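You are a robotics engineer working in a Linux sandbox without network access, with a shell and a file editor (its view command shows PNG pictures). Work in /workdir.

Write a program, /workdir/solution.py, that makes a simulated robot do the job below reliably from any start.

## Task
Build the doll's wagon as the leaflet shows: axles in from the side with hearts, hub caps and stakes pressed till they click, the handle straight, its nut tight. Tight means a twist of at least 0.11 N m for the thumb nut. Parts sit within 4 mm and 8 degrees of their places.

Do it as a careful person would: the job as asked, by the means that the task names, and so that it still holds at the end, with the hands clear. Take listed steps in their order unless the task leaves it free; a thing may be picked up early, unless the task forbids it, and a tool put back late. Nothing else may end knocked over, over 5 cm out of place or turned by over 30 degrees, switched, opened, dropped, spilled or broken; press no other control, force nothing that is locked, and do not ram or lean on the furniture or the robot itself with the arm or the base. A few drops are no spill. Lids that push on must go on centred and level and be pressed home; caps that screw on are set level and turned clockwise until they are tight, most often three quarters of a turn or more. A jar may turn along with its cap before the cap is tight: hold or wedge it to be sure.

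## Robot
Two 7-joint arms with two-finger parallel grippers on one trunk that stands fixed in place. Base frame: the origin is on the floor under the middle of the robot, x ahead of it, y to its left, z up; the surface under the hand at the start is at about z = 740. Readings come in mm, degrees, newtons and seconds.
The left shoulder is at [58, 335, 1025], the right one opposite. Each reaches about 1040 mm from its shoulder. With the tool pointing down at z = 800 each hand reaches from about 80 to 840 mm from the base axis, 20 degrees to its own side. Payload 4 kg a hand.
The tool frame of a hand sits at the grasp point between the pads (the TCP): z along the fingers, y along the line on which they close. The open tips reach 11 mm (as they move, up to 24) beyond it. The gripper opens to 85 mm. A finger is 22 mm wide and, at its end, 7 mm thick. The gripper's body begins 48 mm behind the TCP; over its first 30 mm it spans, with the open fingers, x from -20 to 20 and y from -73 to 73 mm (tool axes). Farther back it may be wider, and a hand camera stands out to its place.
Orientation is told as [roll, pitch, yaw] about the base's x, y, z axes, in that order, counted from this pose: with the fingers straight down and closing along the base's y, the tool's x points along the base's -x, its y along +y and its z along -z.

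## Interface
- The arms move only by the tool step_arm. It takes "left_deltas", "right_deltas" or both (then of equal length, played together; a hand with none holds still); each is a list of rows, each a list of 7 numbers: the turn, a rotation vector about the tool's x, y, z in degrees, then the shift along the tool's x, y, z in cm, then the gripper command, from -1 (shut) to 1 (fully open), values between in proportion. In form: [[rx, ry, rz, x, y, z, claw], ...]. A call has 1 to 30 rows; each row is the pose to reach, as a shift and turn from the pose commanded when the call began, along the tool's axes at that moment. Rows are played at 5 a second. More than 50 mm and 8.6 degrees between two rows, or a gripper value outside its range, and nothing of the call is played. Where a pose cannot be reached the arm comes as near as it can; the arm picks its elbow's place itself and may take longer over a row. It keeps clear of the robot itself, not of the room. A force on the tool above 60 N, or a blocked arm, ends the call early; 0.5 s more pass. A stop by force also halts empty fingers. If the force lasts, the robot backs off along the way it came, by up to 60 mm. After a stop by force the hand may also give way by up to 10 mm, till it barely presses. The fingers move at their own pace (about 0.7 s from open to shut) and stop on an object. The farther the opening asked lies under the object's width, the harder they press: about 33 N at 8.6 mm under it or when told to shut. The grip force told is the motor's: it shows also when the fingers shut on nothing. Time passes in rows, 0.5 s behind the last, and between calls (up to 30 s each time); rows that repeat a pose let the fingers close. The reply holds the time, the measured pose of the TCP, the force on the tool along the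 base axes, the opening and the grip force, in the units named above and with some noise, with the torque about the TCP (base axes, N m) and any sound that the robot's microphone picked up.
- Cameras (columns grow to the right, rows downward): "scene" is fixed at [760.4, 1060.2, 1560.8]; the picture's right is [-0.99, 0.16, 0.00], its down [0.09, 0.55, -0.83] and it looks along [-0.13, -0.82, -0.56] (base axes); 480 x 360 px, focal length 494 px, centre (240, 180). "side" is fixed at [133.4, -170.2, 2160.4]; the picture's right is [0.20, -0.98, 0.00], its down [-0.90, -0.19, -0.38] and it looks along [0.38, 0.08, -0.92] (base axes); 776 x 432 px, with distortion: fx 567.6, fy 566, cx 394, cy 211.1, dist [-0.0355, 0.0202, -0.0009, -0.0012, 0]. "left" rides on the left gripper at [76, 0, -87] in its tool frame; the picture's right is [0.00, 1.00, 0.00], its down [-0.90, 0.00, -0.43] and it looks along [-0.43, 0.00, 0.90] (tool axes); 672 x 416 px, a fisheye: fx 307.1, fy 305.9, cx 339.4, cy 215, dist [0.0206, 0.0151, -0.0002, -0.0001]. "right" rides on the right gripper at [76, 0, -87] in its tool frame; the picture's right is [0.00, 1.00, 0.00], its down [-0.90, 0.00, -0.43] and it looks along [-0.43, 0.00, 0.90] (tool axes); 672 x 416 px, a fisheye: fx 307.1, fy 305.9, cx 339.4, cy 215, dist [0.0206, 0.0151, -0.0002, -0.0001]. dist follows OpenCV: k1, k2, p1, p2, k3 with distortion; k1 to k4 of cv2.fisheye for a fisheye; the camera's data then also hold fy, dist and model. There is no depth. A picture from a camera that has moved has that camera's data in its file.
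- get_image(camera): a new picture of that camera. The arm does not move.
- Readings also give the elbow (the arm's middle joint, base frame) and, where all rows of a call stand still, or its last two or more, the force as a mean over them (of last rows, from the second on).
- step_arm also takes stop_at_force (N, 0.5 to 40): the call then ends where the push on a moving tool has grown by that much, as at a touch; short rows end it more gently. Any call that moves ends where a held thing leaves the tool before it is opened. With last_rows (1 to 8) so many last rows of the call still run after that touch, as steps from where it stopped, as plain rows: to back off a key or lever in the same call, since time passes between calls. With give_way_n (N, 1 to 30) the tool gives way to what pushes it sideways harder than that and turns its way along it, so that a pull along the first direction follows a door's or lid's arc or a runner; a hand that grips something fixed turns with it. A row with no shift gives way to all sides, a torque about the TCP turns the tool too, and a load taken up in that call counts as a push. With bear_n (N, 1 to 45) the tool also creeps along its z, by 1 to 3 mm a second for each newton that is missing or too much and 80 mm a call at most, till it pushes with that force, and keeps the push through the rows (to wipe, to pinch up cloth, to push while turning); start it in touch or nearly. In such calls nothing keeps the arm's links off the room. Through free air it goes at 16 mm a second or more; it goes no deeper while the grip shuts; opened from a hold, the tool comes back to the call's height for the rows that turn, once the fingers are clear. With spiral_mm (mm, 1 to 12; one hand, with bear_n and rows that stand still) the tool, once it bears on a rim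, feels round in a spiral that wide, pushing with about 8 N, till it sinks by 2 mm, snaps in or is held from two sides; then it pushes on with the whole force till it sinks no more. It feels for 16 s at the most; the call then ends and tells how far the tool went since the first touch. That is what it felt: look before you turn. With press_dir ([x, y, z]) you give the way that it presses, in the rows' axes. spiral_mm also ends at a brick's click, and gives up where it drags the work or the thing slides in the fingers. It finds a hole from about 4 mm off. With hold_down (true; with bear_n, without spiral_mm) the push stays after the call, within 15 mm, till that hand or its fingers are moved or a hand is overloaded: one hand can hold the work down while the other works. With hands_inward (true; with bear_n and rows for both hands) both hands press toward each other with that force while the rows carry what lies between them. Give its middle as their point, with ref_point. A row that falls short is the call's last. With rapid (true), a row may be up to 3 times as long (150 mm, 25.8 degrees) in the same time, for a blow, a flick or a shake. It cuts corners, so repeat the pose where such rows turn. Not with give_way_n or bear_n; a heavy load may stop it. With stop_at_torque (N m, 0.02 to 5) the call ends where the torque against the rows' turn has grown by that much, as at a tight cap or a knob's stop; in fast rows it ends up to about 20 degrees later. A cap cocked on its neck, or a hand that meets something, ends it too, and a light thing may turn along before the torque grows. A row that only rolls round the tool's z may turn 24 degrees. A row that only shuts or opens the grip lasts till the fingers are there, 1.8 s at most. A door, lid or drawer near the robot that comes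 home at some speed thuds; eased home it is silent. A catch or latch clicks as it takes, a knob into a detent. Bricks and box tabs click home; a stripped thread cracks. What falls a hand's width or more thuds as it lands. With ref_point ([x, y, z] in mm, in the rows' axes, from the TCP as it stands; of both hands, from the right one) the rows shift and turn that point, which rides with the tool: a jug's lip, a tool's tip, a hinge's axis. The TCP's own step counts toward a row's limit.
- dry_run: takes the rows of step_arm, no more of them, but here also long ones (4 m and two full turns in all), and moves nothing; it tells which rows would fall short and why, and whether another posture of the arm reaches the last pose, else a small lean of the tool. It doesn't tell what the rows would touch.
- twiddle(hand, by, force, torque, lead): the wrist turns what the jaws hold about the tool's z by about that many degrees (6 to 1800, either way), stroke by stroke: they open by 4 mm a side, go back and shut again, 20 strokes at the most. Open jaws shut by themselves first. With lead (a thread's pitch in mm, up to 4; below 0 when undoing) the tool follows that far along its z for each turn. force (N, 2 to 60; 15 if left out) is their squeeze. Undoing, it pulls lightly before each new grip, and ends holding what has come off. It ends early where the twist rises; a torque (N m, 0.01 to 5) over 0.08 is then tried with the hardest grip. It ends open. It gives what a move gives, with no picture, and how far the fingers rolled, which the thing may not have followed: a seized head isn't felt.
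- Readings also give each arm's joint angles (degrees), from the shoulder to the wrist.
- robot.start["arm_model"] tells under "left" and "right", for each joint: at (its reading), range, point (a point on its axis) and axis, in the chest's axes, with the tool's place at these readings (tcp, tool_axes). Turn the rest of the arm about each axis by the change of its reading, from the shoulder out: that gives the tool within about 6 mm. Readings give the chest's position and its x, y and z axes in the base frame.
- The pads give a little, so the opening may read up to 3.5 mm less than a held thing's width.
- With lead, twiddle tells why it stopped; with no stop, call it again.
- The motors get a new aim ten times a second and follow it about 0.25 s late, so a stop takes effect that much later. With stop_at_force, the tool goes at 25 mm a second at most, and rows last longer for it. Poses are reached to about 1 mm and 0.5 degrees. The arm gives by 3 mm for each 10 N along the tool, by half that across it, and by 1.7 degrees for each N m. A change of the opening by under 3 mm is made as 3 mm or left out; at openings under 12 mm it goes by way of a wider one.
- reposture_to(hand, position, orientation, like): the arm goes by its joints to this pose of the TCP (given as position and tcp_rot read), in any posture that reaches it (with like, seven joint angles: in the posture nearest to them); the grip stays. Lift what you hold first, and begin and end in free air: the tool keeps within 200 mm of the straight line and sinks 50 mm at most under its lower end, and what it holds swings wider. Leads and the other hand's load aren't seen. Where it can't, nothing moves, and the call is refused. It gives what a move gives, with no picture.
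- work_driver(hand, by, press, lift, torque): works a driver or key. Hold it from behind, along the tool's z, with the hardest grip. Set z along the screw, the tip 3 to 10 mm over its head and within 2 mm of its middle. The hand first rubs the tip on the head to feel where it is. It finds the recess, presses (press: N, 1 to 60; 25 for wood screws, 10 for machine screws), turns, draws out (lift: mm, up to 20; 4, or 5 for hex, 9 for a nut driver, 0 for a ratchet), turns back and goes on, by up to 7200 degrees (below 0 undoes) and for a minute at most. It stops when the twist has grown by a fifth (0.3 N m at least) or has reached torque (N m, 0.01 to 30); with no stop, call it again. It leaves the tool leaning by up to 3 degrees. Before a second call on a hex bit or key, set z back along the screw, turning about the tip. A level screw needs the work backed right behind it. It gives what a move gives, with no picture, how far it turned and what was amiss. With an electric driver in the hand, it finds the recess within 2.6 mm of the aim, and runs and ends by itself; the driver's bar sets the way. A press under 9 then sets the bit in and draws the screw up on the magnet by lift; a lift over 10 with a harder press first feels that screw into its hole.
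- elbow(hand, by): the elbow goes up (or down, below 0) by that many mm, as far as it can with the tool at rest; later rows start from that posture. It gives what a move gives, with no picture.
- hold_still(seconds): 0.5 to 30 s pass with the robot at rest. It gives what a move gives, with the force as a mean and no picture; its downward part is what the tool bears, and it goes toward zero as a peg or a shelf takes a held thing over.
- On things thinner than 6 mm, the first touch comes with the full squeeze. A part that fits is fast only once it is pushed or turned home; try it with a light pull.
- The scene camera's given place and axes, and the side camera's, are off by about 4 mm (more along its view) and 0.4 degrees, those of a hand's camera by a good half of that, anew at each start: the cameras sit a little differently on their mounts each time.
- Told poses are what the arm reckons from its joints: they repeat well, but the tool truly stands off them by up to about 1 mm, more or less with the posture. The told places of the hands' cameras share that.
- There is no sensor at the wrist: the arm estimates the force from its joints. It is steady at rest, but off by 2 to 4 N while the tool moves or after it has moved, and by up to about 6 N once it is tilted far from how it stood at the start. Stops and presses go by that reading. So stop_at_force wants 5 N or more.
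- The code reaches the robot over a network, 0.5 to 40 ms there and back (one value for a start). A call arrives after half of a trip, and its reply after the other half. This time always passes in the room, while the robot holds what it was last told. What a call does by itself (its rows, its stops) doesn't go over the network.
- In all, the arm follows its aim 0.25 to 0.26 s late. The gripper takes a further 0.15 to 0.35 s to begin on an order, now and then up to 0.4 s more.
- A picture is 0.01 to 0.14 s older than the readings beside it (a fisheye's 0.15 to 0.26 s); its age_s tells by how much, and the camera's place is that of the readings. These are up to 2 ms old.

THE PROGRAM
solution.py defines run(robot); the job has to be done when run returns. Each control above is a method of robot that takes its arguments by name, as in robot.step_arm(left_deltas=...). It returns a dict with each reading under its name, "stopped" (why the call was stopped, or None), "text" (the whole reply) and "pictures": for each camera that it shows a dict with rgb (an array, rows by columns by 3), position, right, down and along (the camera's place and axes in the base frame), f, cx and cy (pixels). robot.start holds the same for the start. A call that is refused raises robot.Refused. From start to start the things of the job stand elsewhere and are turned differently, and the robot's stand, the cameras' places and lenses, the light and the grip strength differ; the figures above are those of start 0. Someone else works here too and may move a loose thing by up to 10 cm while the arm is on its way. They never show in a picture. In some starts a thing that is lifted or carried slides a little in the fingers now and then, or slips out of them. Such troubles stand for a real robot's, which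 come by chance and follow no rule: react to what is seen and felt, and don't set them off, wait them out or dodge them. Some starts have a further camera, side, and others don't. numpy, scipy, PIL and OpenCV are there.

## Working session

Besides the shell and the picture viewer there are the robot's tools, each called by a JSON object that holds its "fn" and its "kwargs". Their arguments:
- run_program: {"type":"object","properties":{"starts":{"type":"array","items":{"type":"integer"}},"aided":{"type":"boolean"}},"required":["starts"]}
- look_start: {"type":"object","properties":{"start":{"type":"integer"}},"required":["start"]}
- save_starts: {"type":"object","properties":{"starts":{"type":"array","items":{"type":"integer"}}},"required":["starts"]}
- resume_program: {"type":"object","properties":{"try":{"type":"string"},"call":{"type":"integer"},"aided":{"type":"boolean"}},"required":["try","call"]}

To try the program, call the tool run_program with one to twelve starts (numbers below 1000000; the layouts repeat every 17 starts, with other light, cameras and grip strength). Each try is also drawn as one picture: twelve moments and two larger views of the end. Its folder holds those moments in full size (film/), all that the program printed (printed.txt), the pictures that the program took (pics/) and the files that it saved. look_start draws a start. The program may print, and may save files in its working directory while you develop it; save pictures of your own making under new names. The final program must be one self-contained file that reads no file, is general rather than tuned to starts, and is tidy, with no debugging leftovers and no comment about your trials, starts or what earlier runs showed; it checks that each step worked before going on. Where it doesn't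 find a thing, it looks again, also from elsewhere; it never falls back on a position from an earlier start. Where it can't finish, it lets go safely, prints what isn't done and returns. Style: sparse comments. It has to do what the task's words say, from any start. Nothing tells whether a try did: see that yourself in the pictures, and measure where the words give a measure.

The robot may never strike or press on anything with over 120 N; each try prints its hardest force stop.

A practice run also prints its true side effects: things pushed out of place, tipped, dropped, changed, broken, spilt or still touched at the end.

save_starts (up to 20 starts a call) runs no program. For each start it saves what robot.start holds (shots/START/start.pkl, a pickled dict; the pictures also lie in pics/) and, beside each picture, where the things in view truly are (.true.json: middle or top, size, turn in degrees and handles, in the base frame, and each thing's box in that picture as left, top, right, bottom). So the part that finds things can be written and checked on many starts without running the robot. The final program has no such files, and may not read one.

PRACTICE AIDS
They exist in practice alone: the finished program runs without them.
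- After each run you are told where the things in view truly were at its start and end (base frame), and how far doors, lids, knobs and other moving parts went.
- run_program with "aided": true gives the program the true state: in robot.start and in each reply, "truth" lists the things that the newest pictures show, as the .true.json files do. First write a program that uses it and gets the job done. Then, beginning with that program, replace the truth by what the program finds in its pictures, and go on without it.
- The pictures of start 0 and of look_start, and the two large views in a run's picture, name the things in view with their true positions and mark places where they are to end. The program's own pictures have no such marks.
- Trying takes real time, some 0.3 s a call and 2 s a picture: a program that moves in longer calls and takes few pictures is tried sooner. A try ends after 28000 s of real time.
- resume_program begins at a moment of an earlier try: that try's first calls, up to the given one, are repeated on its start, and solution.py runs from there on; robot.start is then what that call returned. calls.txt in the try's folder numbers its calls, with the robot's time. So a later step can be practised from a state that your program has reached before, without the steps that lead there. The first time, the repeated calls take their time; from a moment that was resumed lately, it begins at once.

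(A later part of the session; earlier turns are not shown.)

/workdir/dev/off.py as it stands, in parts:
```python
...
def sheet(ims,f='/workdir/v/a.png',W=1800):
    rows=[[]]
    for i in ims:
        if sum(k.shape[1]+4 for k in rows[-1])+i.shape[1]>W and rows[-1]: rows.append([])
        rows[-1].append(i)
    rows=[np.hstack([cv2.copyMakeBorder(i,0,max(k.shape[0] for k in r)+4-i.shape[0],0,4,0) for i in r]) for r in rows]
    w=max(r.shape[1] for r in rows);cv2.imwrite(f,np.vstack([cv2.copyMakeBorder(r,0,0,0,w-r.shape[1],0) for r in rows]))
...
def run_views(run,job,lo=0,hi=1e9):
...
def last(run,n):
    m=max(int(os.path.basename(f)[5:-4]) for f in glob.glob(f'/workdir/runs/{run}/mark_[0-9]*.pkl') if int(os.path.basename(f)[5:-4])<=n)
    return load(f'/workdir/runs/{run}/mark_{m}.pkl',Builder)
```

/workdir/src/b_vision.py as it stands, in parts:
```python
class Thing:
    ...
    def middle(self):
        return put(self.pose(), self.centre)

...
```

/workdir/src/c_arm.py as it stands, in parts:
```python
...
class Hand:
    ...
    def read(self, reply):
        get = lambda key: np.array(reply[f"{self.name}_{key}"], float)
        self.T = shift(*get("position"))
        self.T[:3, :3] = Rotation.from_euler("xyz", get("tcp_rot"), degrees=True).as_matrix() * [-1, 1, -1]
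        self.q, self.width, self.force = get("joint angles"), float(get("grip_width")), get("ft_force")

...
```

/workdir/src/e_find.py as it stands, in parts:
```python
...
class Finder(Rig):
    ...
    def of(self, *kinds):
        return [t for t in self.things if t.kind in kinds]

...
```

```bash
cd /workdir && sed -n 300,600p src/g_build.py; cat src/z_run.py; cat dev/wrap.py dev/y1.py dev/y2.py; cat /tmp/c.py
```

```text
        self.travel(hand, shift(0, 0, 50) @ behind(out + 20))
        hand.busy = True
        self.settle(hand, behind(out + 20))
        for gap, pace, force in ((6, 5, 9), (0.5, 2, 6)):
            self.line(hand, behind(gap), pace, stop_at_force=force)
        if norm((hand.T - behind(0))[:3, 3]) > 6:
            raise Trouble("the axle does not slide home")

    def slip_on(self, kind, x, y, start, slack):
        """Puts a wheel or a cap on the far end of an axle, which the right hand backs."""
        left, right = self.hands
        self.stage("wheels")
        self.see_body(right)
        places = [bore(x, y, -1) @ turn(Z * a) for a in (0, 180)]
        goals = [self.body.pose() @ shift(0, 4) @ place for place in places]
        _, thing, goal = self.fetch(kind, goals, right.pieces(self.body.pose() @ buffer(x, HEART_SIDE - 37, -1), 0))
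        place = places[goal is goals[1]]
        self.present(left, thing, shift(0, start + 20, -22) @ place)
        self.push_home(right, x)
        self.insert(left, thing, self.body.pose() @ place, -self.body.pose()[:3, 1], start, slack)
        return thing

    def fit_wheel(self, x):
        wheel = self.slip_on("wheel", x, FAR_SIDE + 8, 31, 12)
        self.release(self.left, wheel, bore(x, FAR_SIDE + 8, -1) @ shift(-1.5))
        self.lift(self.right, 60)

    def fit_cap(self, x):
        left, right, body = *self.hands, self.body
        cap = self.part("cap", bore(x, FAR_SIDE + 15))
        if cap:
            self.see_body(right)
            self.push_home(right, x)
        else:
            cap = self.slip_on("cap", x, FAR_SIDE + 14, 17, 5.5)
            self.release(left, cap, bore(x, FAR_SIDE + 16, -1))
        self.grip(left, 0)
        outside, way = body.pose() @ buffer(x, FAR_SIDE + 51, -1), body.pose()[:3, 1]
        self.travel(left, shift(0, 0, 50) @ outside)
        self.settle(left, outside)
        self.line(left, shift(*-way * 8) @ outside, 3, stop_at_force=6)
        starts = {left: shift(*way * 7) @ left.aim, right: shift(*-way * 7) @ right.aim}
        self.lines({left: shift(*-way * 6) @ left.aim, right: shift(*way * 6) @ right.aim}, 2)
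        clicked = self.press({left: -way, right: way}, 20)
        self.lines(starts, 3)
        self.lines({hand: shift(0, 0, 60) @ hand.aim for hand in starts}, 20)
        for hand in starts:
            hand.busy, hand.free = False, hand.aim
        if not clicked:
            self.see_body(left)
            self.confirm(cap, [self.overview])
            raise Trouble("the hub cap did not click")
        self.fast.add(cap)

    def turn_over(self):
        """Stands the wagon on its rear end by the tongue, turns it about and lets it down on its wheels."""
        left, body = self.left, self.body
        self.stage("upright")
        self.take(left, body, TONGUE, lift=False)
        start, tool = body.pose(), inv(body.T)
        if self.play({left: [start @ tipped(68 * s, 1.5, False) @ tool for s in eased(18)]}):
            raise Trouble("the wagon could not be raised")
        self.lift(left, 40)
        self.travel(left, start @ tipped(68, 40) @ tool, steady=True)
        self.settle(left, start @ tipped(90, 30) @ tool)
        self.line(left, start @ tipped(90, 8) @ tool, 10, stop_at_force=10)
        self.line(left, start @ tipped(90, -1) @ tool, 2, stop_at_force=6)
        self.play({left: [start @ shift(258 * np.sin(np.radians(25 * s))) @ tipped(90 + 25 * s) @ tool
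                          for s in eased(8)]}, stop_at_force=15)
        T = inv(start) @ left.aim
        hinge = put(T @ body.T, TONGUE_END)
        self.play({left: [start @ shift(0, 0, put(tipped(115 + 65 * s), TONGUE_END)[2] - hinge[2])
                          @ about(hinge, turn(Y * 10 * s)) @ T for s in eased(24)]})
        body.on, body.T = None, start @ UPRIGHT
        self.let_go(left)
        self.locate(body)
        if not self.upright():
            raise Trouble("the wagon did not come down on its wheels")

    def fetch_for(self, kind, places, helper=None):
        """Takes a part for one of these places on the wagon, leaving room for a helping hand at a pose."""
        self.stage("upright")
        self.see_body(self.right)
        goals = [self.body.pose() @ place for place in places]
        crowd = [] if helper is None else self.right.pieces(self.body.pose() @ helper, 0)
        hand, thing, goal = self.fetch(kind, goals, crowd)
        return hand, thing, next(place for place, T in zip(places, goals) if T is goal)

    def seat_stake(self, corner):
        hand, stake, place = self.fetch_for("stake", twins("stake", frame((*corner, HOME), -Z, X)))
        self.present(hand, stake, shift(0, 0, 40) @ place)
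        self.insert(hand, stake, self.body.pose() @ place, -Z, 13, 5, 1.8)
        self.release(hand, stake, shift(0, 0, SEATED - HOME) @ place)

    def press_stakes(self, y):
        """Presses the front and the rear stake of a side home, each hand keeping the wagon down for the other."""
        self.stage("upright")
        self.see_body(self.right)
        pair = sorted((self.part("stake", shift(x, y, HOME)) for x in (-87, 87)), key=lambda t: -t.middle()[1])
        for stake in pair:
            self.confirm(stake, [self.overview])
        tops, overs = [put(t.pose(), (0, 0, -48)) for t in pair], {}
        for hand, top in zip(self.hands, tops):
            self.grip(hand, 0)
            outward, around = unit(top - np.mean(tops, 0)), self.obstacles(hand, pair)
            poses = [frame(top + Z * (tip_of(0) + 5), -Z, spin(Z, a) @ outward) for a in (0, -30, 30, -60, 60, -90, 90)]
            overs[hand] = min(poses, key=lambda T: round(self.cost(hand, T, 0, around), 1))
            self.travel(hand, shift(0, 0, 30) @ overs[hand])
            hand.busy = True
        self.lines(overs, 15)
        clicks = self.clicks
        self.lines({hand: shift(0, 0, -12) @ T for hand, T in overs.items()}, 2)
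        for hand, stake in zip(self.hands, pair):
            if stake not in self.fast and self.press({hand: -Z}, 22):
                self.fast.add(stake)
            self.line(hand, shift(0, 0, -12) @ overs[hand], 4)
        if self.clicks - clicks > 1:
            self.fast.update(pair)
        self.lines({hand: shift(0, 0, 3) @ T for hand, T in overs.items()}, 3)
        self.lines({hand: shift(0, 0, 50) @ T for hand, T in overs.items()}, 20)
        for hand, stake in zip(self.hands, pair):
            hand.busy, hand.free = False, hand.aim
            stake.T = shift(0, 0, HOME - stake.T[2, 3]) @ stake.T
        if not self.fast.issuperset(pair):
            raise Trouble("a stake did not click")

    def fit_rail(self, kind, place):
        hand, rail, place = self.fetch_for(kind, twins(kind, place))
        self.present(hand, rail, shift(0, 0, 60 - place[2, 3]) @ place)
        self.insert(hand, rail, shift(0, 0, -0.5) @ self.body.pose() @ place, -Z, 43.5 - place[2, 3], 7)
        self.release(hand, rail, place)

    def fit_handle(self):
        left, right, body = *self.hands, self.body
        _, handle, place = self.fetch_for("handle", [shift(*STUD)], ON_DECK)
        self.present(left, handle, shift(0, 0, 45) @ place)
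        self.grip(right, 0)
        deck = body.pose() @ ON_DECK
        self.travel(right, shift(0, 0, 55) @ deck)
        right.busy = True
        self.settle(right, shift(0, 0, 4) @ deck)
        self.line(right, shift(0, 0, -7) @ deck, 2)
        T = body.pose() @ place @ inv(handle.T)
        self.settle(left, shift(0, 0, 26) @ T)
        self.line(left, shift(0, 0, 14) @ T, 1.5, stop_at_force=5)
        if (left.T - T)[2, 3] > 16.5:
            self.play({left: [left.aim] * 3}, bear_n=8, spiral_mm=4)
            left.aim = left.T
        self.line(left, shift(0, 0, (T - left.aim)[2, 3] - 0.5) @ left.aim, 2.5, stop_at_force=6)
        if (left.T - T)[2, 3] > 5:
            raise Trouble("the handle does not go on its stud")
        handle.on, handle.T = body, place
        self.let_go(left)
        self.lift(right, 60)

    def see_handle(self, hand):
        """Measures how the handle hangs on its stud."""
        handle = self.part("handle", shift(*STUD))
        self.see_body(hand)
        before = handle.T
        for droop, swing in itertools.product((8, 0), (0, -12, 12)):
            handle.T = shift(*STUD) @ shift(0, 0, droop / 4) @ turn(Z * swing) @ turn(Y * droop)
            if self.check(handle, [self.overview], (1, 1, 2, 2, 6, 10), 12, 0.6) and norm(handle.T[:2, 3] - STUD[:2]) < 4:
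                return
        handle.T = before
        self.confirm(handle, [self.overview])

    def hold_handle(self):
        """The left hand takes the handle by its crossbar and holds it level and straight."""
        left, handle = self.left, self.part("handle", shift(*STUD))
        self.reach(left, handle, CROSSBAR, (2, 2, 3, 2, 10, 10))
        left.busy, left.opening, handle.T = True, CROSSBAR.opening, shift(*STUD)
        self.line(left, handle.pose() @ CROSSBAR.T, 3)

    def fit_nut(self):
        left, right, body = *self.hands, self.body
        nut = self.part("nut", shift(*STUD) @ shift(0, 0, 12))
        self.see_handle(left)
        if nut:
            self.hold_handle()
        else:
            _, nut, place = self.fetch_for("nut", [shift(*STUD) @ shift(0, 0, 16)])
            self.hold_handle()
            self.present(right, nut, shift(0, 0, 40) @ place)
            T = body.pose() @ place @ inv(nut.T)
            self.settle(right, shift(0, 0, 10) @ T)
            self.line(right, T, 1.5, stop_at_force=6)
            self.play({right: [shift(*2.5 * np.sin(np.pi * s) * spin(Z, 1080 * s)[0]) @ right.aim
                               for s in np.linspace(0, 1, 28)]})
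            nut.on, nut.T = body, place
        self.screw(nut)
        self.let_go(right)
        self.let_go(left)

    def screw(self, nut):
        """Turns the nut in strokes short enough to keep the fingers off the front rail, till it is tight."""
        right = self.right
        self.grip(right, 36)
        for stroke in range(60):
            T = self.body.pose() @ frame(put(nut.T, (0, 0, 7 + tip_of(24))), -Z, -X) @ turn(Z * -35)
            if norm((T - right.T)[:3, 3]) > 20:
                self.travel(right, T @ HOVER)
            self.line(right, T, 25)
            if stroke == 3 and not self.sits(nut, [self.look(self.left), self.look(right)]):
                self.let_go(right)
                self.let_go(self.left)
                self.confirm(nut, [self.look(self.left)])
                raise Trouble("the nut was not seen on its stud")
            reply = self.call("twiddle", hand="right", by=70, lead=1.25, torque=TIGHT)
            right.aim, right.claw, right.opening = right.T, 36 / 42.5 - 1, 38
            if "torque asked for" in (reply["stopped"] or ""):
                nut.T = shift(0, 0, STUD[2] + 9 - nut.T[2, 3]) @ nut.T
                self.fast.add(nut)
                return
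            nut.T = shift(0, 0, -0.24 * (nut.T[2, 3] > STUD[2] + 9)) @ nut.T
        raise Trouble("the nut does not get tight")

    def inspect(self):
        self.see_body(self.right)
        for thing in self.of(*FLATS):
            self.confirm(thing, [self.overview])
        self.inspected = True

    def steps(self):
        """The steps that are still to do, in the leaflet's order, as (name, method, arguments)."""
        ends, sides = dict(zip(AXLES, ("front", "rear"))), {42: "left", -42: "right"}
        for x, end in ends.items():
            if not self.part("axle", bore(x, HEART_SIDE - 14 + SHAFT)):
                yield f"{end} axle", self.fit_axle, x
        for x, end in ends.items():
            if not self.part("wheel", bore(x, FAR_SIDE + 7)):
                yield f"second {end} wheel", self.fit_wheel, x
        for x, end in ends.items():
            if self.part("cap", bore(x, FAR_SIDE + 15)) not in self.fast:
                yield f"{end} hub cap", self.fit_cap, x
        if not self.upright():
            yield "turning the wagon over", self.turn_over
        for x, y in CORNERS:
            if not self.part("stake", shift(x, y, HOME)):
                yield f"{'front' if x > 0 else 'rear'} {sides[y]} stake", self.seat_stake, (x, y)
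        for y, side in sides.items():
            if any(self.part("stake", shift(x, y, HOME)) not in self.fast for x in (-87, 87)):
                yield f"pressing the {side} stakes", self.press_stakes, y
        for name, (kind, place) in zip(("right", "left", "rear", "front"), RAILS):
            if not self.part(kind, place):
                yield f"{name} rail", self.fit_rail, kind, place
        if not self.part("handle", shift(*STUD)):
            yield "handle", self.fit_handle
        if self.part("nut", shift(*STUD) @ shift(0, 0, 12)) not in self.fast:
            yield "thumb nut", self.fit_nut
        if not self.inspected:
            yield "last check", self.inspect

    def tidy_up(self):
        """Frees the hands after a step that went wrong and finds what has got lost. An axle with its wheel on
        is hard to pick up, so it waits in the hand."""
        kept = [t for t in self.of("axle") if t.on is self.left and len(self.load(t)) > 1 and self.daring < 2]
        self.free_hands(kept)
        for axle in kept:
            self.travel(self.left, self.places["axles"] @ shift(0, 0, -150) @ bore(40, -250) @ turn(Y * 3) @ inv(axle.T), steady=True)
            self.left.busy = True
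        for thing in sorted((t for t in self.things if t.lost), key=lambda t: t is not self.body):
            self.locate(thing)

    def build(self):
        failures = {}
        for name, step, *arguments in iter(lambda: next(self.steps(), None), None):
            self.daring = 0.6 * failures.get(name, 0)
            try:
                step(*arguments)
                for hand in self.hands:
                    hand.busy = False
            except Trouble as trouble:
                while trouble:
                    print(f"{name}: {trouble}")
                    failures[name] = failures.get(name, 0) + 1
                    if failures[name] > 7:
                        return
                    self.daring = 0.6 * failures[name]
                    trouble = self.attempt(self.tidy_up)

    @staticmethod
    def attempt(action, *arguments):
        """Does something; returns the trouble it ran into, if any."""
        try:
            action(*arguments)
        except Trouble as trouble:
            return trouble
        return None


def run(robot):
    job = Builder(robot)
    trouble = job.attempt(job.survey) and job.attempt(job.survey) or job.attempt(job.choose_places)
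    if trouble:
        print(f"Nothing is done: {trouble}.")
    else:
        job.build()
        job.attempt(job.free_hands)
        undone = [name for name, *_ in job.steps()]
        print(f"Not done: {', '.join(undone)}." if undone else "The wagon is built.")
    for hand in job.hands:
        job.attempt(job.park, hand)


# ================= development wrapper
import sys, pickle, time, traceback, os, glob
np.set_printoptions(precision=1, suppress=True, linewidth=200)
_log = open('log.txt', 'w', buffering=1)
_N = [0, 0.0, 0]
def log(*a): print(f'[{_N[0]} {_N[1]:.0f}s]', *a, file=_log)
def _show(T): return f'{T[:3,3]} z{(T[:3,2]*57.3)} x{(T[:3,0]*57.3)}'
_call = Rig.call
def _logged(self, control, **k):
    _N[0] += 1
    try: r = _call(self, control, **k)
    except Exception as e:
        log('   REFUSED', control, e); raise
    if control != 'get_image':
        _N[1] = r['time']
        n = k.get('hand') or ('left' if 'left_deltas' in k else 'right' if 'right_deltas' in k else None)
        if n:
            h = self.left if n == 'left' else self.right
            extra = {a: np.round(b, 2).tolist() if not isinstance(b, str) else b for a, b in k.items() if a not in ('hand', 'position', 'orientation', 'like') and 'deltas' not in a}
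            known = set(self.__dict__.setdefault('_keys', list(r)))
            more = {a: b for a, b in r.items() if a not in known and 'joints allow' not in a and 'mean force' not in a}
            log('   ', control[:5], n[0], len(k.get(n + '_deltas', ())), h.T[:3, 3], 'w', round(h.width, 1), 'F', h.force, 'q', h.q.round().astype(int), extra or '', more or '', r['stopped'] or '')
    elif 'truth' in r: _truth[:] = r['truth']['things'] if isinstance(r['truth'], dict) else r['truth']
    self.reply = r
    return r
Rig.call = _logged
def _draw(v, things, others):
    U = []
    for t in things:
        P, out, tg, found, idx = v.edges(t, others, 2)
        uv = v.project(put(t.pose(v), P)); U.append(np.c_[uv, found & (abs(tg - (uv * out).sum(1)) < 1.3)])
    U = np.vstack(U); im = cv2.resize(np.clip(v.rgb[..., ::-1] * 190, 0, 255).astype(np.uint8), None, fx=2, fy=2, interpolation=cv2.INTER_CUBIC)
    for x, y, ok in U: cv2.circle(im, (int((x + .5) * 32 - 8), int((y + .5) * 32 - 8)), 14, (0, 255, 0) if ok else (255, 0, 255), -1, cv2.LINE_AA, 4)
    return im[::-1, ::-1]
def _on(t): return getattr(t.on, 'name', getattr(t.on, 'kind', '-'))
_match, _check, _recognise = Finder.match, Finder.check, Finder.recognise
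_last = [0, None]
def _m(self, thing, views, *a, **k):
    r = _match(self, thing, views, *a, **k); _last[:] = r[0], thing.T; _scores.append((*r, thing.T)); del _scores[1:-2]
    return r
_in_hand = Builder.in_hand
def _ih(self, thing, views, target):
    B, C, e = thing.T, target.middle(), _err(self, thing); _scores.clear()
    try: _in_hand(self, thing, views, target)
    finally:
        _shot(self, thing, views, thing.T); (q0, s0, T0), (q1, s1, T1) = _scores[0], _scores[-2]
        log(f'fit#{_N[2]} in_hand', thing.kind, len(views), 'SLID' if s1 - s0 >= 9 else 'snug', 'final', (thing.T - B)[:3, 3], f'q={q0:.2f}/{q1:.2f} gain {s1 - s0:.0f} snug', (T0 - B)[:3, 3], 'slid', (T1 - B)[:3, 3], round(turn_of(T1 @ inv(B))[1], 1), 'was', e.split(' tilt')[0], 'now', _err(self, thing))
_scores = []
Builder.in_hand = _ih
def _shot(self, thing, views, T):
    _N[2] += 1; os.makedirs('fits', exist_ok=True); keep, thing.T = thing.T, T
    for i, v in enumerate(views[:2]): cv2.imwrite(f'fits/{_N[2]:03d}_{i}.jpg', _draw(v, [thing], self.scene()))
    thing.T = keep
def _c(self, thing, views, *a, **k):
    B = thing.T; r = _check(self, thing, views, *a, **k); T = _last[1]; _shot(self, thing, views, T)
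    log(f'fit#{_N[2]}', sys._getframe(1).f_code.co_name, thing.kind, 'on', _on(thing), f'q={_last[0]:.2f}', 'ok' if r else 'FAIL', 'moved', put(T, thing.centre) - put(B, thing.centre), turn_of(T @ inv(B)), _err(self, thing))
    return r
def _r(self, thing, views, *a, **k):
    B = thing.middle(); r = _recognise(self, thing, views, *a, **k)
    if views: _shot(self, thing, views, thing.T)
    log(f'fit#{_N[2]}', 'recognise', thing.kind, 'ok' if r else 'FAIL', 'propped' * bool(thing.propped), 'moved', thing.middle() - B, 'at', thing.middle(), _err(self, thing))
    return r
_doubt = Finder.doubt
def _d(self, thing, views):
    B = thing.T; r = _doubt(self, thing, views); T = _last[1]; _shot(self, thing, views, T)
    log(f'fit#{_N[2]}', 'doubt', thing.kind, f'q={_last[0]:.2f}', 'FAIL' if r else 'ok', 'moved', put(T, thing.centre) - put(B, thing.centre), turn_of(T @ inv(B)), _err(self, thing))
    return r
Finder.match, Finder.check, Finder.recognise, Finder.doubt = _m, _c, _r, _d
_NAMES = {'stake': 'corner stake', 'body': 'doll wagon body', 'cap': 'hub cap', 'long rail': 'long side rail', 'short rail': 'short end rail', 'axle': 'wagon axle', 'handle': 'wagon handle', 'wheel': 'wagon wheel', 'nut': 'thumb nut'}
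_truth = []
def _err(job, thing):
    c = [t for t in _truth if t['name'] == _NAMES.get(thing.kind)]
    if not c: return ''
    t = min(c, key=lambda t: norm(t['centre'] - thing.middle()))
    return f"true-{(t['centre'] - thing.middle()).round().astype(int)}" + (f" yaw{wrap(t['yaw'] - heading(thing.pose()[:3, 0])):.1f}" if thing.kind in ('body', *FLATS) else '') + f" tilt{t['tilt']}"
def mark(job, name):
    d = {k: v for k, v in job.__dict__.items() if k not in ('robot', 'reply')}; d['overview'] = None
    log('MARK', name, 'real', round(time.time() - _t0), 'cpu', round(time.process_time()))
    class P(pickle.Pickler):
        def persistent_id(s, o):
            if isinstance(o, Solid):
                for k, v in SHAPES.items():
                    if o in v: return ('s', k, v.index(o))
                return None
            if isinstance(o, type) and o in (Thing, Hand, Solid): return ('c', o.__name__)
            if isinstance(o, list):
                for k, v in SHAPES.items():
                    if o is v: return ('l', k)
        def reducer_override(s, o):
            if type(o) in (Thing, Hand, Solid): return object.__new__, (type(o),), o.__dict__
            return NotImplemented
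    with open(f'mark_{name}.pkl', 'wb') as f: P(f).dump((d, _N))
def restore(job, robot, path):
    class U(pickle.Unpickler):
        def persistent_load(s, p): return globals()[p[1]] if p[0] == 'c' else SHAPES[p[1]] if p[0] == 'l' else SHAPES[p[1]][p[2]]
    d, n = U(open(path, 'rb')).load(); job.__dict__.update(d); job.robot = robot; _N[:] = n
    for h in job.hands: h.aim = getattr(h, 'aim', h.T)
    return job
_t0 = time.time()
def guarded(f):
    def run(robot):
        try: f(robot)
        except Exception: print(traceback.format_exc()[-500:]);log(traceback.format_exc())
    return run
def resume(robot,run,name,cls=None):
    cls=cls or Builder
    return restore(cls.__new__(cls),robot,glob.glob(f'/workdir/runs/{run}*/mark_{name}.pkl')[0])
import hashlib
_vf=open('views.pkl','wb');_vinit=View.__init__
def _vlogged(self,hand,picture,hands):
    _vinit(self,hand,picture,hands)
    pickle.dump(dict(n=_N[0],hand=hand.name,pic={k:v for k,v in picture.items() if k!='rgb'},jpg=cv2.imencode('.jpg',np.asarray(picture['rgb']),[cv2.IMWRITE_JPEG_QUALITY,96,cv2.IMWRITE_JPEG_SAMPLING_FACTOR,cv2.IMWRITE_JPEG_SAMPLING_FACTOR_444])[1],hands={h.name:(h.T,h.q,h.width,h.mount,h.tint) for h in hands}),_vf);_vf.flush()
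View.__init__=_vlogged
_tinit = Trouble.__init__
def _tlogged(self, *a):
    _tinit(self, *a); log('TROUBLE', *a, [f'{f.name}:{f.lineno}' for f in traceback.extract_stack()[-6:-1]])
Trouble.__init__ = _tlogged
def _traced(cls, name):
    f = getattr(cls, name)
    def g(self, *a, **k):
        log('>', name, *[getattr(x, 'name', getattr(x, 'kind', '')) for x in a], *[x.middle() for x in a if isinstance(x, Thing)],
            *[f'slant {angle(x.T[:3,2],Z):.0f} at {x.T[:3,3]} open {x.opening:.0f} pen {x.penalty:.1f}' for x in a if isinstance(x, Grip)])
        return f(self, *a, **k)
    setattr(cls, name, g)
for _n in ('take', 'set_down', 'locate', 'tidy_up', 'insert', 'push_home', 'press', 'screw', 'present'): _traced(Builder, _n)
_steps, _count, LIMIT = Builder.steps, [0], [99, None]
class Halt(Exception): pass
def _marked(self):
    for x in _steps(self):
        if sys._getframe(1).f_code.co_name == '<lambda>':
            _count[0] += 1; mark(self, f'{_N[0]}'); log('STEP', x[0])
            if x[0] == LIMIT[1] or self.__dict__.get('troubles', 0) > LIMIT[0]: raise Halt(x[0])
        yield x
Builder.steps = _marked
_tidy = Builder.tidy_up
def _tidied(self):
    self.troubles = self.__dict__.get('troubles', 0) + 1
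    if self.troubles > LIMIT[0]: raise Halt('troubles')
    _tidy(self)
Builder.tidy_up = _tidied
def verdict(job):
    seen = {}
    for h in job.hands:
        try: job.attempt(job.see_body, h)
        except Exception: continue
        for t in _truth: seen[t['name'], tuple(t['centre'])] = t
    body = next((t for t in seen.values() if 'body' in t['name']), None)
    if body:
        B = inv(level(*body['centre'][:2], body['yaw'], body['centre'][2]) @ shift(-36, 0, 28))
        for t in sorted(seen.values(), key=lambda t: t['name']): log('END', t['name'], put(B, t['centre']), round(wrap(t['yaw'] - body['yaw'])), t['tilt'])
def full(robot, job=None):
    try:
        if job is None:
            job = Builder(robot); job.survey(); mark(job, 'survey')
            for h in job.hands: D = inv(MOUNT) @ h.mount; log('mount', h.name, D[:3, 3], turn_of(D))
            job.choose_places(); log({k: (P[:2, 3], round(heading(P[:3, 0]))) for k, P in job.places.items()})
        job.build(); print('left:', [x[0] for x in _steps(job)][:2], round(_N[1])); verdict(job)
    except Halt as e: print('halt', e, round(_N[1]))
LIMIT[:] = 6, None
run = guarded(full)
LIMIT[:] = 8, None
_bv, _rc, _inj = Builder.both_views, Builder.reach, set()
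def _both(self, hand, thing, T):
    if len(self.load(thing)) > 1 and 'drop' not in _inj:
        _inj.add('drop'); log('INJECT drop'); self.grip(hand, 25); self.grip(hand, 0)
    return _bv(self, hand, thing, T)
def _reach(self, hand, thing, *a):
    if thing is self.body and self.left.busy and self.part("axle", bore(62, HEART_SIDE - 14 + SHAFT)) and 'lost' not in _inj:
        _inj.add('lost'); log('INJECT lost'); thing.lost = True; raise Trouble('injected')
    return _rc(self, hand, thing, *a)
Builder.both_views, Builder.reach = _both, _reach
run = guarded(full)
exec(open('/workdir/dev/off.py').read())
def go(run,m,lo,hi,kind,spot,true,pre=None):
    job=last(run,m);V=run_views(run,job,lo,hi)[-2:]
    for t in job.of('axle'): t.solids=SHAPES['axle']
    if pre: pre(job)
    w=min(job.of(kind),key=lambda t:norm(t.middle()-spot));w.lost=True;t0=time.time()
    r=job.recognise(w,V,np.array(spot,float),170);print(kind,[v.n for v in V],r,w.middle()-true,'tilt %.0f'%angle(w.T[:3,2],Z),w.propped,job.match(w,V,STILL),round(time.time()-t0))
def p(job):
    w=min(job.of('wheel'),key=lambda t:norm(t.middle()-(618,221,774)));w.T=shift(0,13,0)@w.T
    min(job.of('axle'),key=lambda t:norm(t.middle()-(718,298,774))).lost=True
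def p2(job):
    for t in job.of('axle','wheel'):
        if norm(t.middle()[:2]-(533,-72))<30: t.lost=True
go('044_start7',221,208,214,'wheel',(533,-72,768),(535,-73.4,768),p2)
go('044_start7',221,214,220,'axle',(533,-72,768),(535.3,-62.6,766.3))
go('044_start7',328,320,327,'axle',(411,233,768),(416,232,767))
go('044_start2',200,230,235,'axle',(353,107,746),(353,107,746))
```

```bash
cd /workdir && cat dev/off.py; cat lg tr; ls runs | tail -12; H=40 ./tr 045_start9 117 200 | cut -c1-190
```

```text
import sys,pickle,json,glob,time,os,warnings
src=''.join(open(f).read() for f in sorted(glob.glob('/workdir/src/[a-y]_*.py')))
exec(compile(src,'lib','exec'))
np.set_printoptions(precision=2,suppress=True,linewidth=170)
class Rob: pass
def hands_of(start):
    r=Rob();r.start=pickle.load(open(f'/workdir/shots/{start}/start.pkl','rb'));return {n:Hand(r.start,n) for n in('left','right')},r
def old_views(run,start):
    H,r=hands_of(start);V=[]
    for n in H: V.append(View(H[n],r.start['pictures'][n],H.values()));V[-1].tag='start'
    for l in pickle.load(open(f'/workdir/runs/{run}/log.pkl','rb')):
        for h in H.values():
            if h.name+'_position' in l['o']: h.read(l['o'])
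        v=View(H[l['hand']],l['pic'],H.values());v.tag=l['tag'];V.append(v)
    return H,V
def truth(start):
    T={}
    for f in glob.glob(f'/workdir/shots/{start}/pics/*.true.json'):
        for t in json.load(open(f))['things']: T[t['name'],tuple(t['centre'])]=t
    return list(T.values())
def draw(v,things,others,scale=3,crop=True,reach=2,pad=25):
    im=cv2.resize(np.clip(v.rgb[...,::-1]*190,0,255).astype(np.uint8),None,fx=scale,fy=scale,interpolation=cv2.INTER_CUBIC);U=[]
    for t in things:
        P,out,tg,found,idx=v.edges(t,others,reach)
        uv=v.project(put(t.pose(v),P));U.append(uv)
        for u,n,g,f in zip(uv,out,tg,found):
            e=g-u@n;c=(0,255,0) if f and abs(e)<1.3 else (255,0,255)
            cv2.circle(im,tuple(((u+.5)*scale*16-8).astype(int)),16,c,-1,cv2.LINE_AA,4)
    U=np.vstack(U)
    if crop and len(U):
        a=np.maximum(U.min(0)-pad,0).astype(int)*scale;b=(U.max(0)+pad).astype(int)*scale;im=im[a[1]:b[1],a[0]:b[0]]
    return im[::-1,::-1].copy()
def sheet(ims,f='/workdir/v/a.png',W=1800):
    rows=[[]]
    for i in ims:
        if sum(k.shape[1]+4 for k in rows[-1])+i.shape[1]>W and rows[-1]: rows.append([])
        rows[-1].append(i)
    rows=[np.hstack([cv2.copyMakeBorder(i,0,max(k.shape[0] for k in r)+4-i.shape[0],0,4,0) for i in r]) for r in rows]
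    w=max(r.shape[1] for r in rows);cv2.imwrite(f,np.vstack([cv2.copyMakeBorder(r,0,0,0,w-r.shape[1],0) for r in rows]))
def pic_views(run,start):
    H,r=hands_of(start);V=[]
    for f in sorted(glob.glob(f'/workdir/runs/{run}/pics/*_left.json')+glob.glob(f'/workdir/runs/{run}/pics/*_right.json')):
        p=json.load(open(f));p['rgb']=cv2.imread(f[:-4]+'png')[...,::-1];h=H[f[:-5].split('_')[-1]]
        h.T=frame(p['position'],p['along'],p['right'])@inv(MOUNT);h.q=None;V.append(View(h,p,[h]))
    return H,V
def load(path,cls=None):
    class U(pickle.Unpickler):
        def persistent_load(s,p): return globals()[p[1]] if p[0]=='c' else SHAPES[p[1]] if p[0]=='l' else SHAPES[p[1]][p[2]]
    d,n=U(open(path,'rb')).load();cls=cls or Handler;job=cls.__new__(cls);job.__dict__.update(d);return job
def why(job,h,t,G,poses):
  for g in G:
    for P in poses:
      for T in (P@g.T,P@g.T@HOVER):
        q,s=h.posture(T);pc=h.pieces(T,g.opening,q)
        gaps={o.kind+str(i):round(separation(pc,o.pieces(),12),1) for i,o in enumerate(job.things+job.fixed+[TOP])}
        print(T[:3,3],None if q is None else q.round(),round(s,2),{k:float(v) for k,v in gaps.items() if v<12})
def run_views(run,job,lo=0,hi=1e9):
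    d=glob.glob(f'/workdir/runs/{run}*')[0];f=open(d+'/views.pkl','rb');V=[]
    import hashlib
    pics={}
    for p in glob.glob(d+'/pics/*_left.png')+glob.glob(d+'/pics/*_right.png'):
        n=int(os.path.basename(p).split('_')[0])
        if lo-3<=n<=hi*1.2: im=np.ascontiguousarray(cv2.imread(p)[...,::-1]);pics[hashlib.md5(im.tobytes()).hexdigest()]=im
    while True:
        try: r=pickle.load(f)
        except EOFError: break
        if lo<=r['n']<=hi and ('jpg' in r or r['md5'] in pics):
            for h in job.hands: h.T,h.q,h.width,h.mount,h.tint=r['hands'][h.name]
            v=View(getattr(job,r['hand']),dict(r['pic'],rgb=cv2.imdecode(r['jpg'],1) if 'jpg' in r else pics[r['md5']]),job.hands);v.n=r['n'];V.append(v)
    return V
def last(run,n):
    m=max(int(os.path.basename(f)[5:-4]) for f in glob.glob(f'/workdir/runs/{run}/mark_[0-9]*.pkl') if int(os.path.basename(f)[5:-4])<=n)
    return load(f'/workdir/runs/{run}/mark_{m}.pkl',Builder)
#!/bin/bash
# lg run [pattern]: compact log
f=$(ls -d /workdir/runs/$1* | head -1)/log.txt
sed -e 's/ q \[[^]]*\]//' -e 's/  */ /g' -e "s/{'stopped in row[^}]*}//" -e 's/the force on the tool changed by as much as was asked.*/FORCE/' $f | grep -E "${2:-.}" | cut -c1-${3:-170}
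#!/bin/bash
# tr run from to : trace between call numbers
./lg $1 'fit#|TROUBLE|> |FORCE|STEP|INJ|left the' 999 | awk -v a=$2 -v b=$3 '{n=substr($1,2)+0} n>=a && n<=b' | grep -v "${SKIP:-doubt.*ok}" | sed -e "s/\['.*'\([a-z_]*:[0-9]*\)', '\([a-z_]*:[0-9]*\)'\]/\1 \2/; s/^\[\([0-9]*\) [0-9]*s\]/\1/; s/{'stop_at_force': \([0-9]*\)}/f\1/; s/stopped in//; s/(.* hand): //" | cut -c1-${W:-150} | head -${H:-40}
044_start6
044_start7
044_start8
044_start9
045_start0
045_start11
045_start12
045_start14
045_start15
045_start16
045_start5
045_start9
119 INJECT drop
121 TROUBLE something slipped from the left hand grip:756 play:738
121 > tidy_up
121 > locate wheel [483.8 -16.2 855.9]
131 fit#17 recognise wheel ok propped moved [125.7 168.4 -83. ] at [609.4 152.1 772.8] true-[-11 -35 1] tilt90
140 fit#18 recognise wheel FAIL propped moved [0. 0. 0.] at [609.4 152.1 772.8] true-[-11 -35 1] tilt90
168 fit#19 recognise wheel ok propped moved [351.9 13.9 -2.6] at [961.3 166.1 770.2] true-[-356 31 4] tilt90
177 fit#21 recognise wheel FAIL propped moved [0. 0. 0.] at [961.3 166.1 770.2] true-[-356 31 4] tilt90
185 fit#23 recognise wheel ok propped moved [-337.7 -19.2 2.1] at [623.6 146.9 772.3] true-[-26 -30 2] tilt90
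193 fit#24 recognise wheel FAIL propped moved [0. 0. 0.] at [623.6 146.9 772.3] true-[-26 -30 2] tilt90
200 fit#25 recognise wheel FAIL propped moved [0. 0. 0.] at [623.6 146.9 772.3] true-[-26 -30 2] tilt90
```

```bash
cd /workdir && cat > /tmp/d.py <<'E'
exec(open('/workdir/dev/off.py').read())
ims=[]
for run,m,lo,hi in (('045_start9',119,121,131),('045_start11',121,123,133),('045_start16',149,151,164),('045_start0',156,158,171)):
    job=last(run,m);V=run_views(run,job,lo,hi)
    print(run,[v.n for v in V])
    for v in V[-2:]:
        ims.append(np.clip(v.rgb[::-1,::-1,::-1]*190,0,255).astype(np.uint8)[40:400,60:620].copy())
sheet(ims,W=1150)
E
python3 /tmp/d.py
```

```text
045_start9 [128, 131]
045_start11 [130, 133]
045_start16 [160, 164]
045_start0 [161, 165, 168, 171]
```

View /workdir/v/a.png

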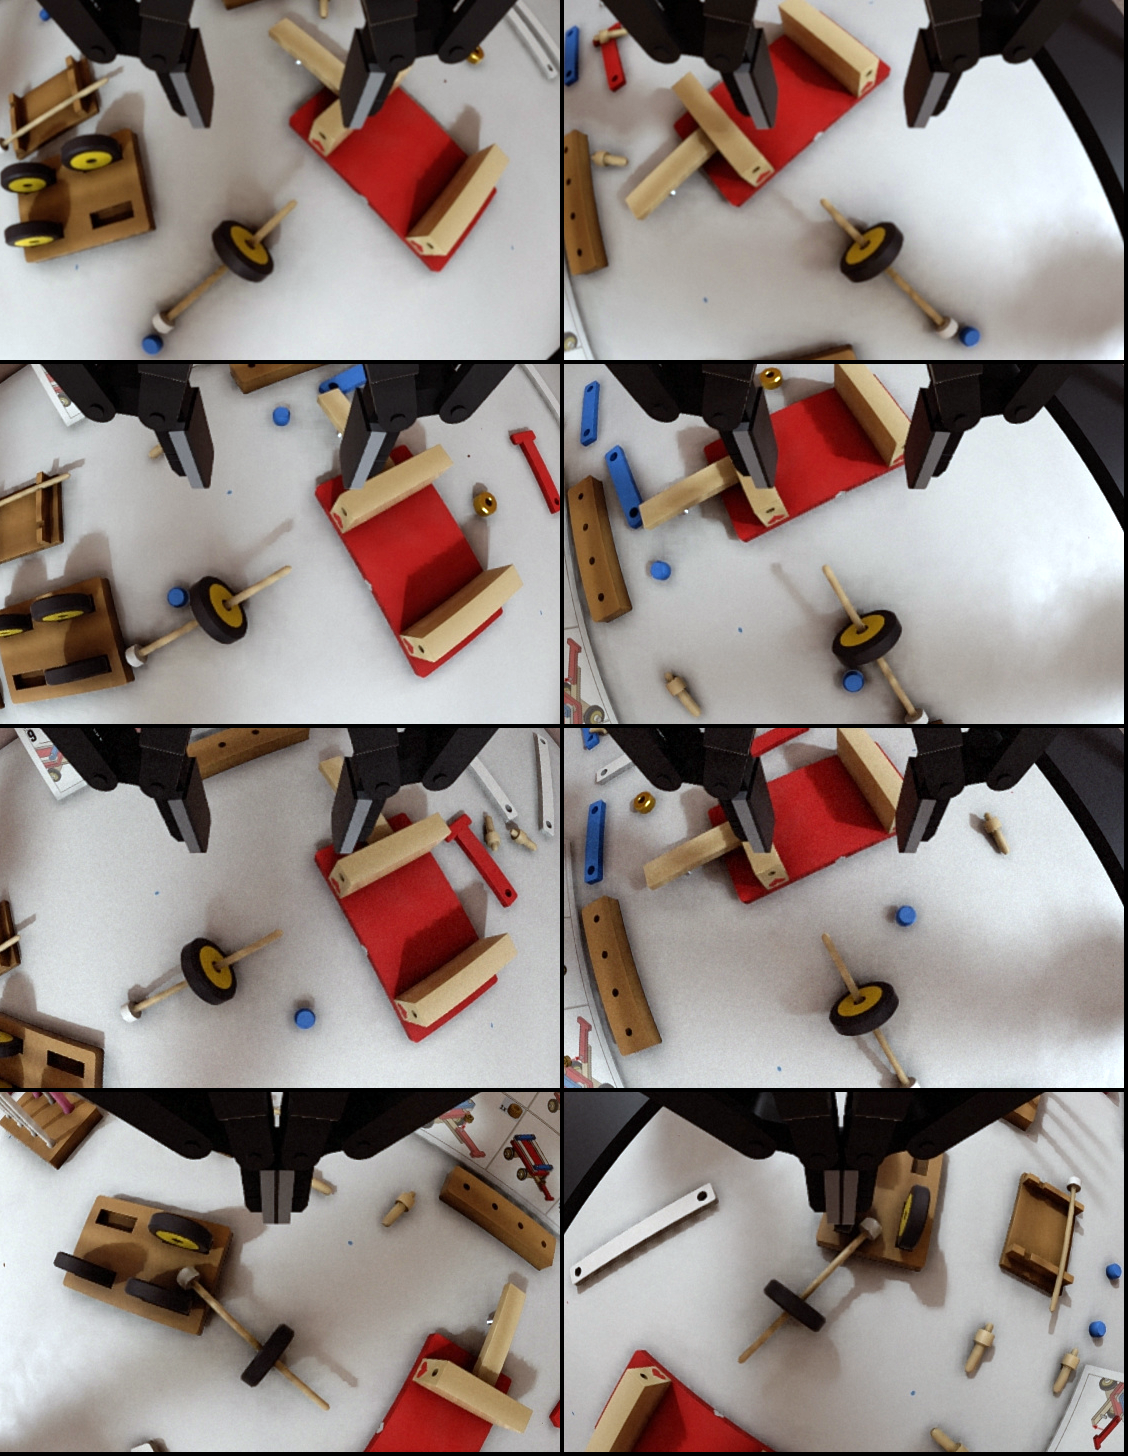

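```bash
cd /workdir && cat > /tmp/d.py <<'E'
exec(open('/workdir/dev/off.py').read())
import re
for run,m,lo,hi in (('045_start9',119,121,131),('045_start11',121,123,133),('045_start16',149,151,164),('045_start0',156,158,171)):
    job=last(run,m);V=run_views(run,job,lo,hi)[-2:]
    print(run,[(t.kind,t.middle().round()) for t in job.of('wheel','axle')])
    os.system(f"./lg {run} 'take|locate|recognise' | head -12 | cut -c1-150")
E
python3 /tmp/d.py; ls runs/045_start9/pics | head; ls runs/045_start9
```

```text
[60 116s] fit#1 recognise long rail ok moved [ 0. 0.1 -0. ] at [ 564.6 -486.1 745. ] true-[1 0 0] yaw0.1 tilt0
[60 116s] fit#2 recognise long rail ok moved [-0.6 0. -0. ] at [ 594.1 -442.8 745. ] true-[1 1 0] yaw0.1 tilt0
[60 116s] fit#3 recognise short rail ok moved [ 0.4 -2.4 -0. ] at [ 750.4 -364.4 745. ] true-[1 1 0] yaw-179.5 tilt0
[60 116s] fit#4 recognise short rail ok moved [ 1. -3.2 0. ] at [ 872.1 -393.4 745. ] true-[1 2 0] yaw0.3 tilt0
[60 116s] fit#5 recognise handle ok moved [ 0.2 -1.7 0. ] at [ 676.3 -311.7 744.5] true-[ 1 2 -1] yaw0.0 tilt0
[60 116s] fit#6 recognise stake ok moved [104.1 -54.2 -16.5] at [ 689.7 -166. 747.5] true-[0 1 1] tilt98
[60 116s] fit#7 recognise stake ok propped moved [ 84.3 -230.1 -9.4] at [ 669.9 -341.9 754.6] true-[ 20 177 -7] tilt98
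[60 116s] fit#8 recognise stake ok propped moved [ 265.8 -248.5 -9.8] at [ 851.5 -360.3 754.2] true-[ 57 -27 -6] tilt98
[60 116s] fit#9 recognise stake ok moved [ 321.6 -277.7 -15.4] at [ 907.3 -389.5 748.6] true-[ 1 3 -1] tilt98
[60 116s] > take right body [586.5 -75.8 767.9] slant 0 at [-62. 0. -50.2] open 42 pen 0.0
[85 190s] > take left axle [716.7 167.3 761. ] slant 75 at [ 16.5 0. -90.1] open 20 pen 0.2
[121 272s] > locate wheel [483.8 -16.2 855.9]
[62 122s] fit#1 recognise long rail ok moved [0.3 0.2 0. ] at [ 547.5 -532.5 745. ] true-[1 0 0] yaw-179.7 tilt0
[62 122s] fit#2 recognise long rail ok moved [ 0.1 0.1 -0. ] at [ 870.1 -473.3 745. ] true-[ 0 -1 0] yaw-179.9 tilt0
[62 122s] fit#3 recognise short rail ok moved [ 0.8 -0.4 -0. ] at [ 728.9 -387.5 745. ] true-[ 0 -1 0] yaw179.6 tilt0
[62 122s] fit#4 recognise short rail ok moved [ 0.6 -0.2 -0. ] at [ 690.5 -238.2 745. ] true-[1 0 0] yaw-179.9 tilt0
[62 122s] fit#5 recognise handle ok moved [ 1.3 -0.3 -0. ] at [ 483.6 -398.2 744.5] true-[-1 0 0] yaw0.4 tilt0
[62 122s] fit#6 recognise stake ok moved [121. 179.8 -16.5] at [702.9 -12.7 747.5] true-[ -61 -391 1] tilt98
[62 122s] fit#7 recognise stake ok moved [ 60.1 -211.5 -16.5] at [ 642. -404. 747.5] true-[0 0 1] tilt98
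[62 122s] fit#8 recognise stake ok moved [ 37.4 -162.2 -16.5] at [ 619.4 -354.6 747.5] true-[ 23 -49 1] tilt98
[62 122s] fit#9 recognise stake ok moved [ 217.2 -210.5 -16.5] at [ 799.1 -403. 747.5] true-[1 0 1] tilt98
[62 122s] > take right body [ 581.7 -156.4 767.9] slant 0 at [-62. 0. -50.2] open 42 pen 0.0
[89 200s] > take left axle [688.3 174.5 761. ] slant 90 at [ 14.4 0. -90. ] open 20 pen 0.6
[123 276s] > locate wheel [529. -41.3 856.9]
[61 118s] fit#1 recognise long rail ok moved [ 0.9 -0.5 -0. ] at [ 548.6 -477. 745. ] true-[1 0 0] yaw179.7 tilt0
[61 118s] fit#2 recognise long rail ok moved [-0.7 -5.5 -0. ] at [ 626.2 -352.2 745. ] true-[1 0 0] yaw0.4 tilt0
[61 118s] fit#3 recognise short rail ok moved [-0.2 -1.4 -0. ] at [ 741.1 -255.1 745. ] true-[1 0 0] yaw-180.0 tilt0
[61 118s] fit#4 recognise short rail ok moved [ 0.7 0.9 -0. ] at [ 743.5 -492.4 745. ] true-[2 0 0] yaw179.8 tilt0
[61 118s] fit#5 recognise handle ok moved [-0.2 -1. -0. ] at [ 502.5 -267.3 744.5] true-[0 0 0] yaw-0.1 tilt0
[61 118s] fit#6 recognise stake ok moved [-147. 15.1 -16.5] at [479.8 -59.4 747.5] true-[0 0 1] tilt98
[61 118s] fit#7 recognise stake ok moved [-130.2 -271.5 -16.5] at [ 496.7 -346. 747.5] true-[29 46 1] tilt98
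[61 118s] fit#8 recognise stake ok propped moved [ 84.4 -378.3 -12.3] at [ 711.3 -452.8 751.7] true-[-185 153 -4] tilt98
[61 118s] fit#9 recognise stake ok moved [-102.3 -225.8 -16.5] at [ 524.5 -300.3 747.5] true-[1 0 1] tilt98
[61 118s] > take left stake [479.8 -59.4 747.5] slant 98 at [ 18.2 0. -12.4] open 31 pen 0.0
[69 160s] fit#10 reach stake on - q=0.96 ok moved [-0.9 0.6 0. ] [ 0. -0. -0.3] true-[1 0 1] tilt98
[74 169s] > set_down left stake [479. -58.6 808.1]
[61 115s] fit#1 recognise long rail ok moved [ 0. -0.1 -0. ] at [481.4 -10.3 745. ] true-[0 0 0] yaw0.2 tilt0
[61 115s] fit#2 recognise long rail ok moved [ 0.4 -0.5 -0. ] at [ 534.8 -421.6 745. ] true-[0 0 0] yaw-0.1 tilt0
[61 115s] fit#3 recognise short rail ok moved [ 1.1 -0.9 -0. ] at [ 764.4 -350.4 745. ] true-[ 0 -1 0] yaw0.2 tilt0
[61 115s] fit#4 recognise short rail ok moved [ 1.8 -1.5 -0. ] at [ 796.6 -464.9 745. ] true-[-1 0 0] yaw-0.3 tilt0
[61 115s] fit#5 recognise handle ok moved [ 0.2 -0.3 -0. ] at [ 627.6 -285.1 744.5] true-[-1 0 0] yaw-0.3 tilt0
[61 115s] fit#6 recognise stake ok moved [ 67.6 129.3 -17.2] at [683.1 28.4 746.8] true-[-24 92 1] tilt98
[61 115s] fit#7 recognise stake ok moved [-121. -32.8 -16.5] at [ 494.6 -133.6 747.5] true-[0 1 1] tilt98
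[61 115s] fit#8 recognise stake ok moved [ 43.6 221.4 -17.1] at [659.2 120.5 746.9] true-[ 0 -1 1] tilt98
[61 115s] fit#9 recognise stake ok moved [148.4 245.7 -17.3] at [764. 144.9 746.7] true-[-105 -25 1] tilt98
[61 115s] > take right stake [ 494.6 -133.6 747.5] slant 83 at [-20.3 0. -12.7] open 31 pen 0.2
[69 157s] fit#10 reach stake on - q=0.92 ok moved [ 1. -0. 0.] [ 0. 0. -0.2] true-[-1 1 1] tilt98
[74 166s] > set_down right stake [ 495.5 -133.7 808. ]
045_start9 [('wheel', array([604., 196., 774.])), ('wheel', array([597., 116., 774.])), ('wheel', array([549., 201., 774.])), ('wheel', array([542., 120., 774.])), ('axle', array([673., 160., 761.])), ('axle', array([717., 167., 761.]))]
045_start11 [('wheel', array([600., 214., 774.])), ('wheel', array([588., 135., 774.])), ('wheel', array([545., 223., 774.])), ('wheel', array([533., 144., 774.])), ('axle', array([688., 175., 761.])), ('axle', array([731., 164., 761.]))]
045_start16 [('wheel', array([551., 279., 774.])), ('wheel', array([509., 212., 774.])), ('wheel', array([503., 309., 774.])), ('wheel', array([461., 241., 774.])), ('axle', array([643., 295., 761.])), ('axle', array([687., 296., 761.]))]
045_start0 [('wheel', array([491., 167., 774.])), ('wheel', array([468., 243., 774.])), ('wheel', array([545., 182., 774.])), ('wheel', array([522., 259., 774.])), ('axle', array([657., 259., 761.])), ('axle', array([701., 264., 761.]))]
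000_left.json
000_left.png
000_right.json
000_right.png
000_scene.json
000_scene.png
000_side.json
000_side.png
003_left.json
003_left.png
calls.txt
film
film.png
fits
log.txt
mark_60.pkl
mark_survey.pkl
pics
printed.txt
solution.py
views.pklcut: write error: Broken pipe
cut: write error: Broken pipe
grep: write error: Broken pipe
sed: couldn't flush stdout: Broken pipe
```

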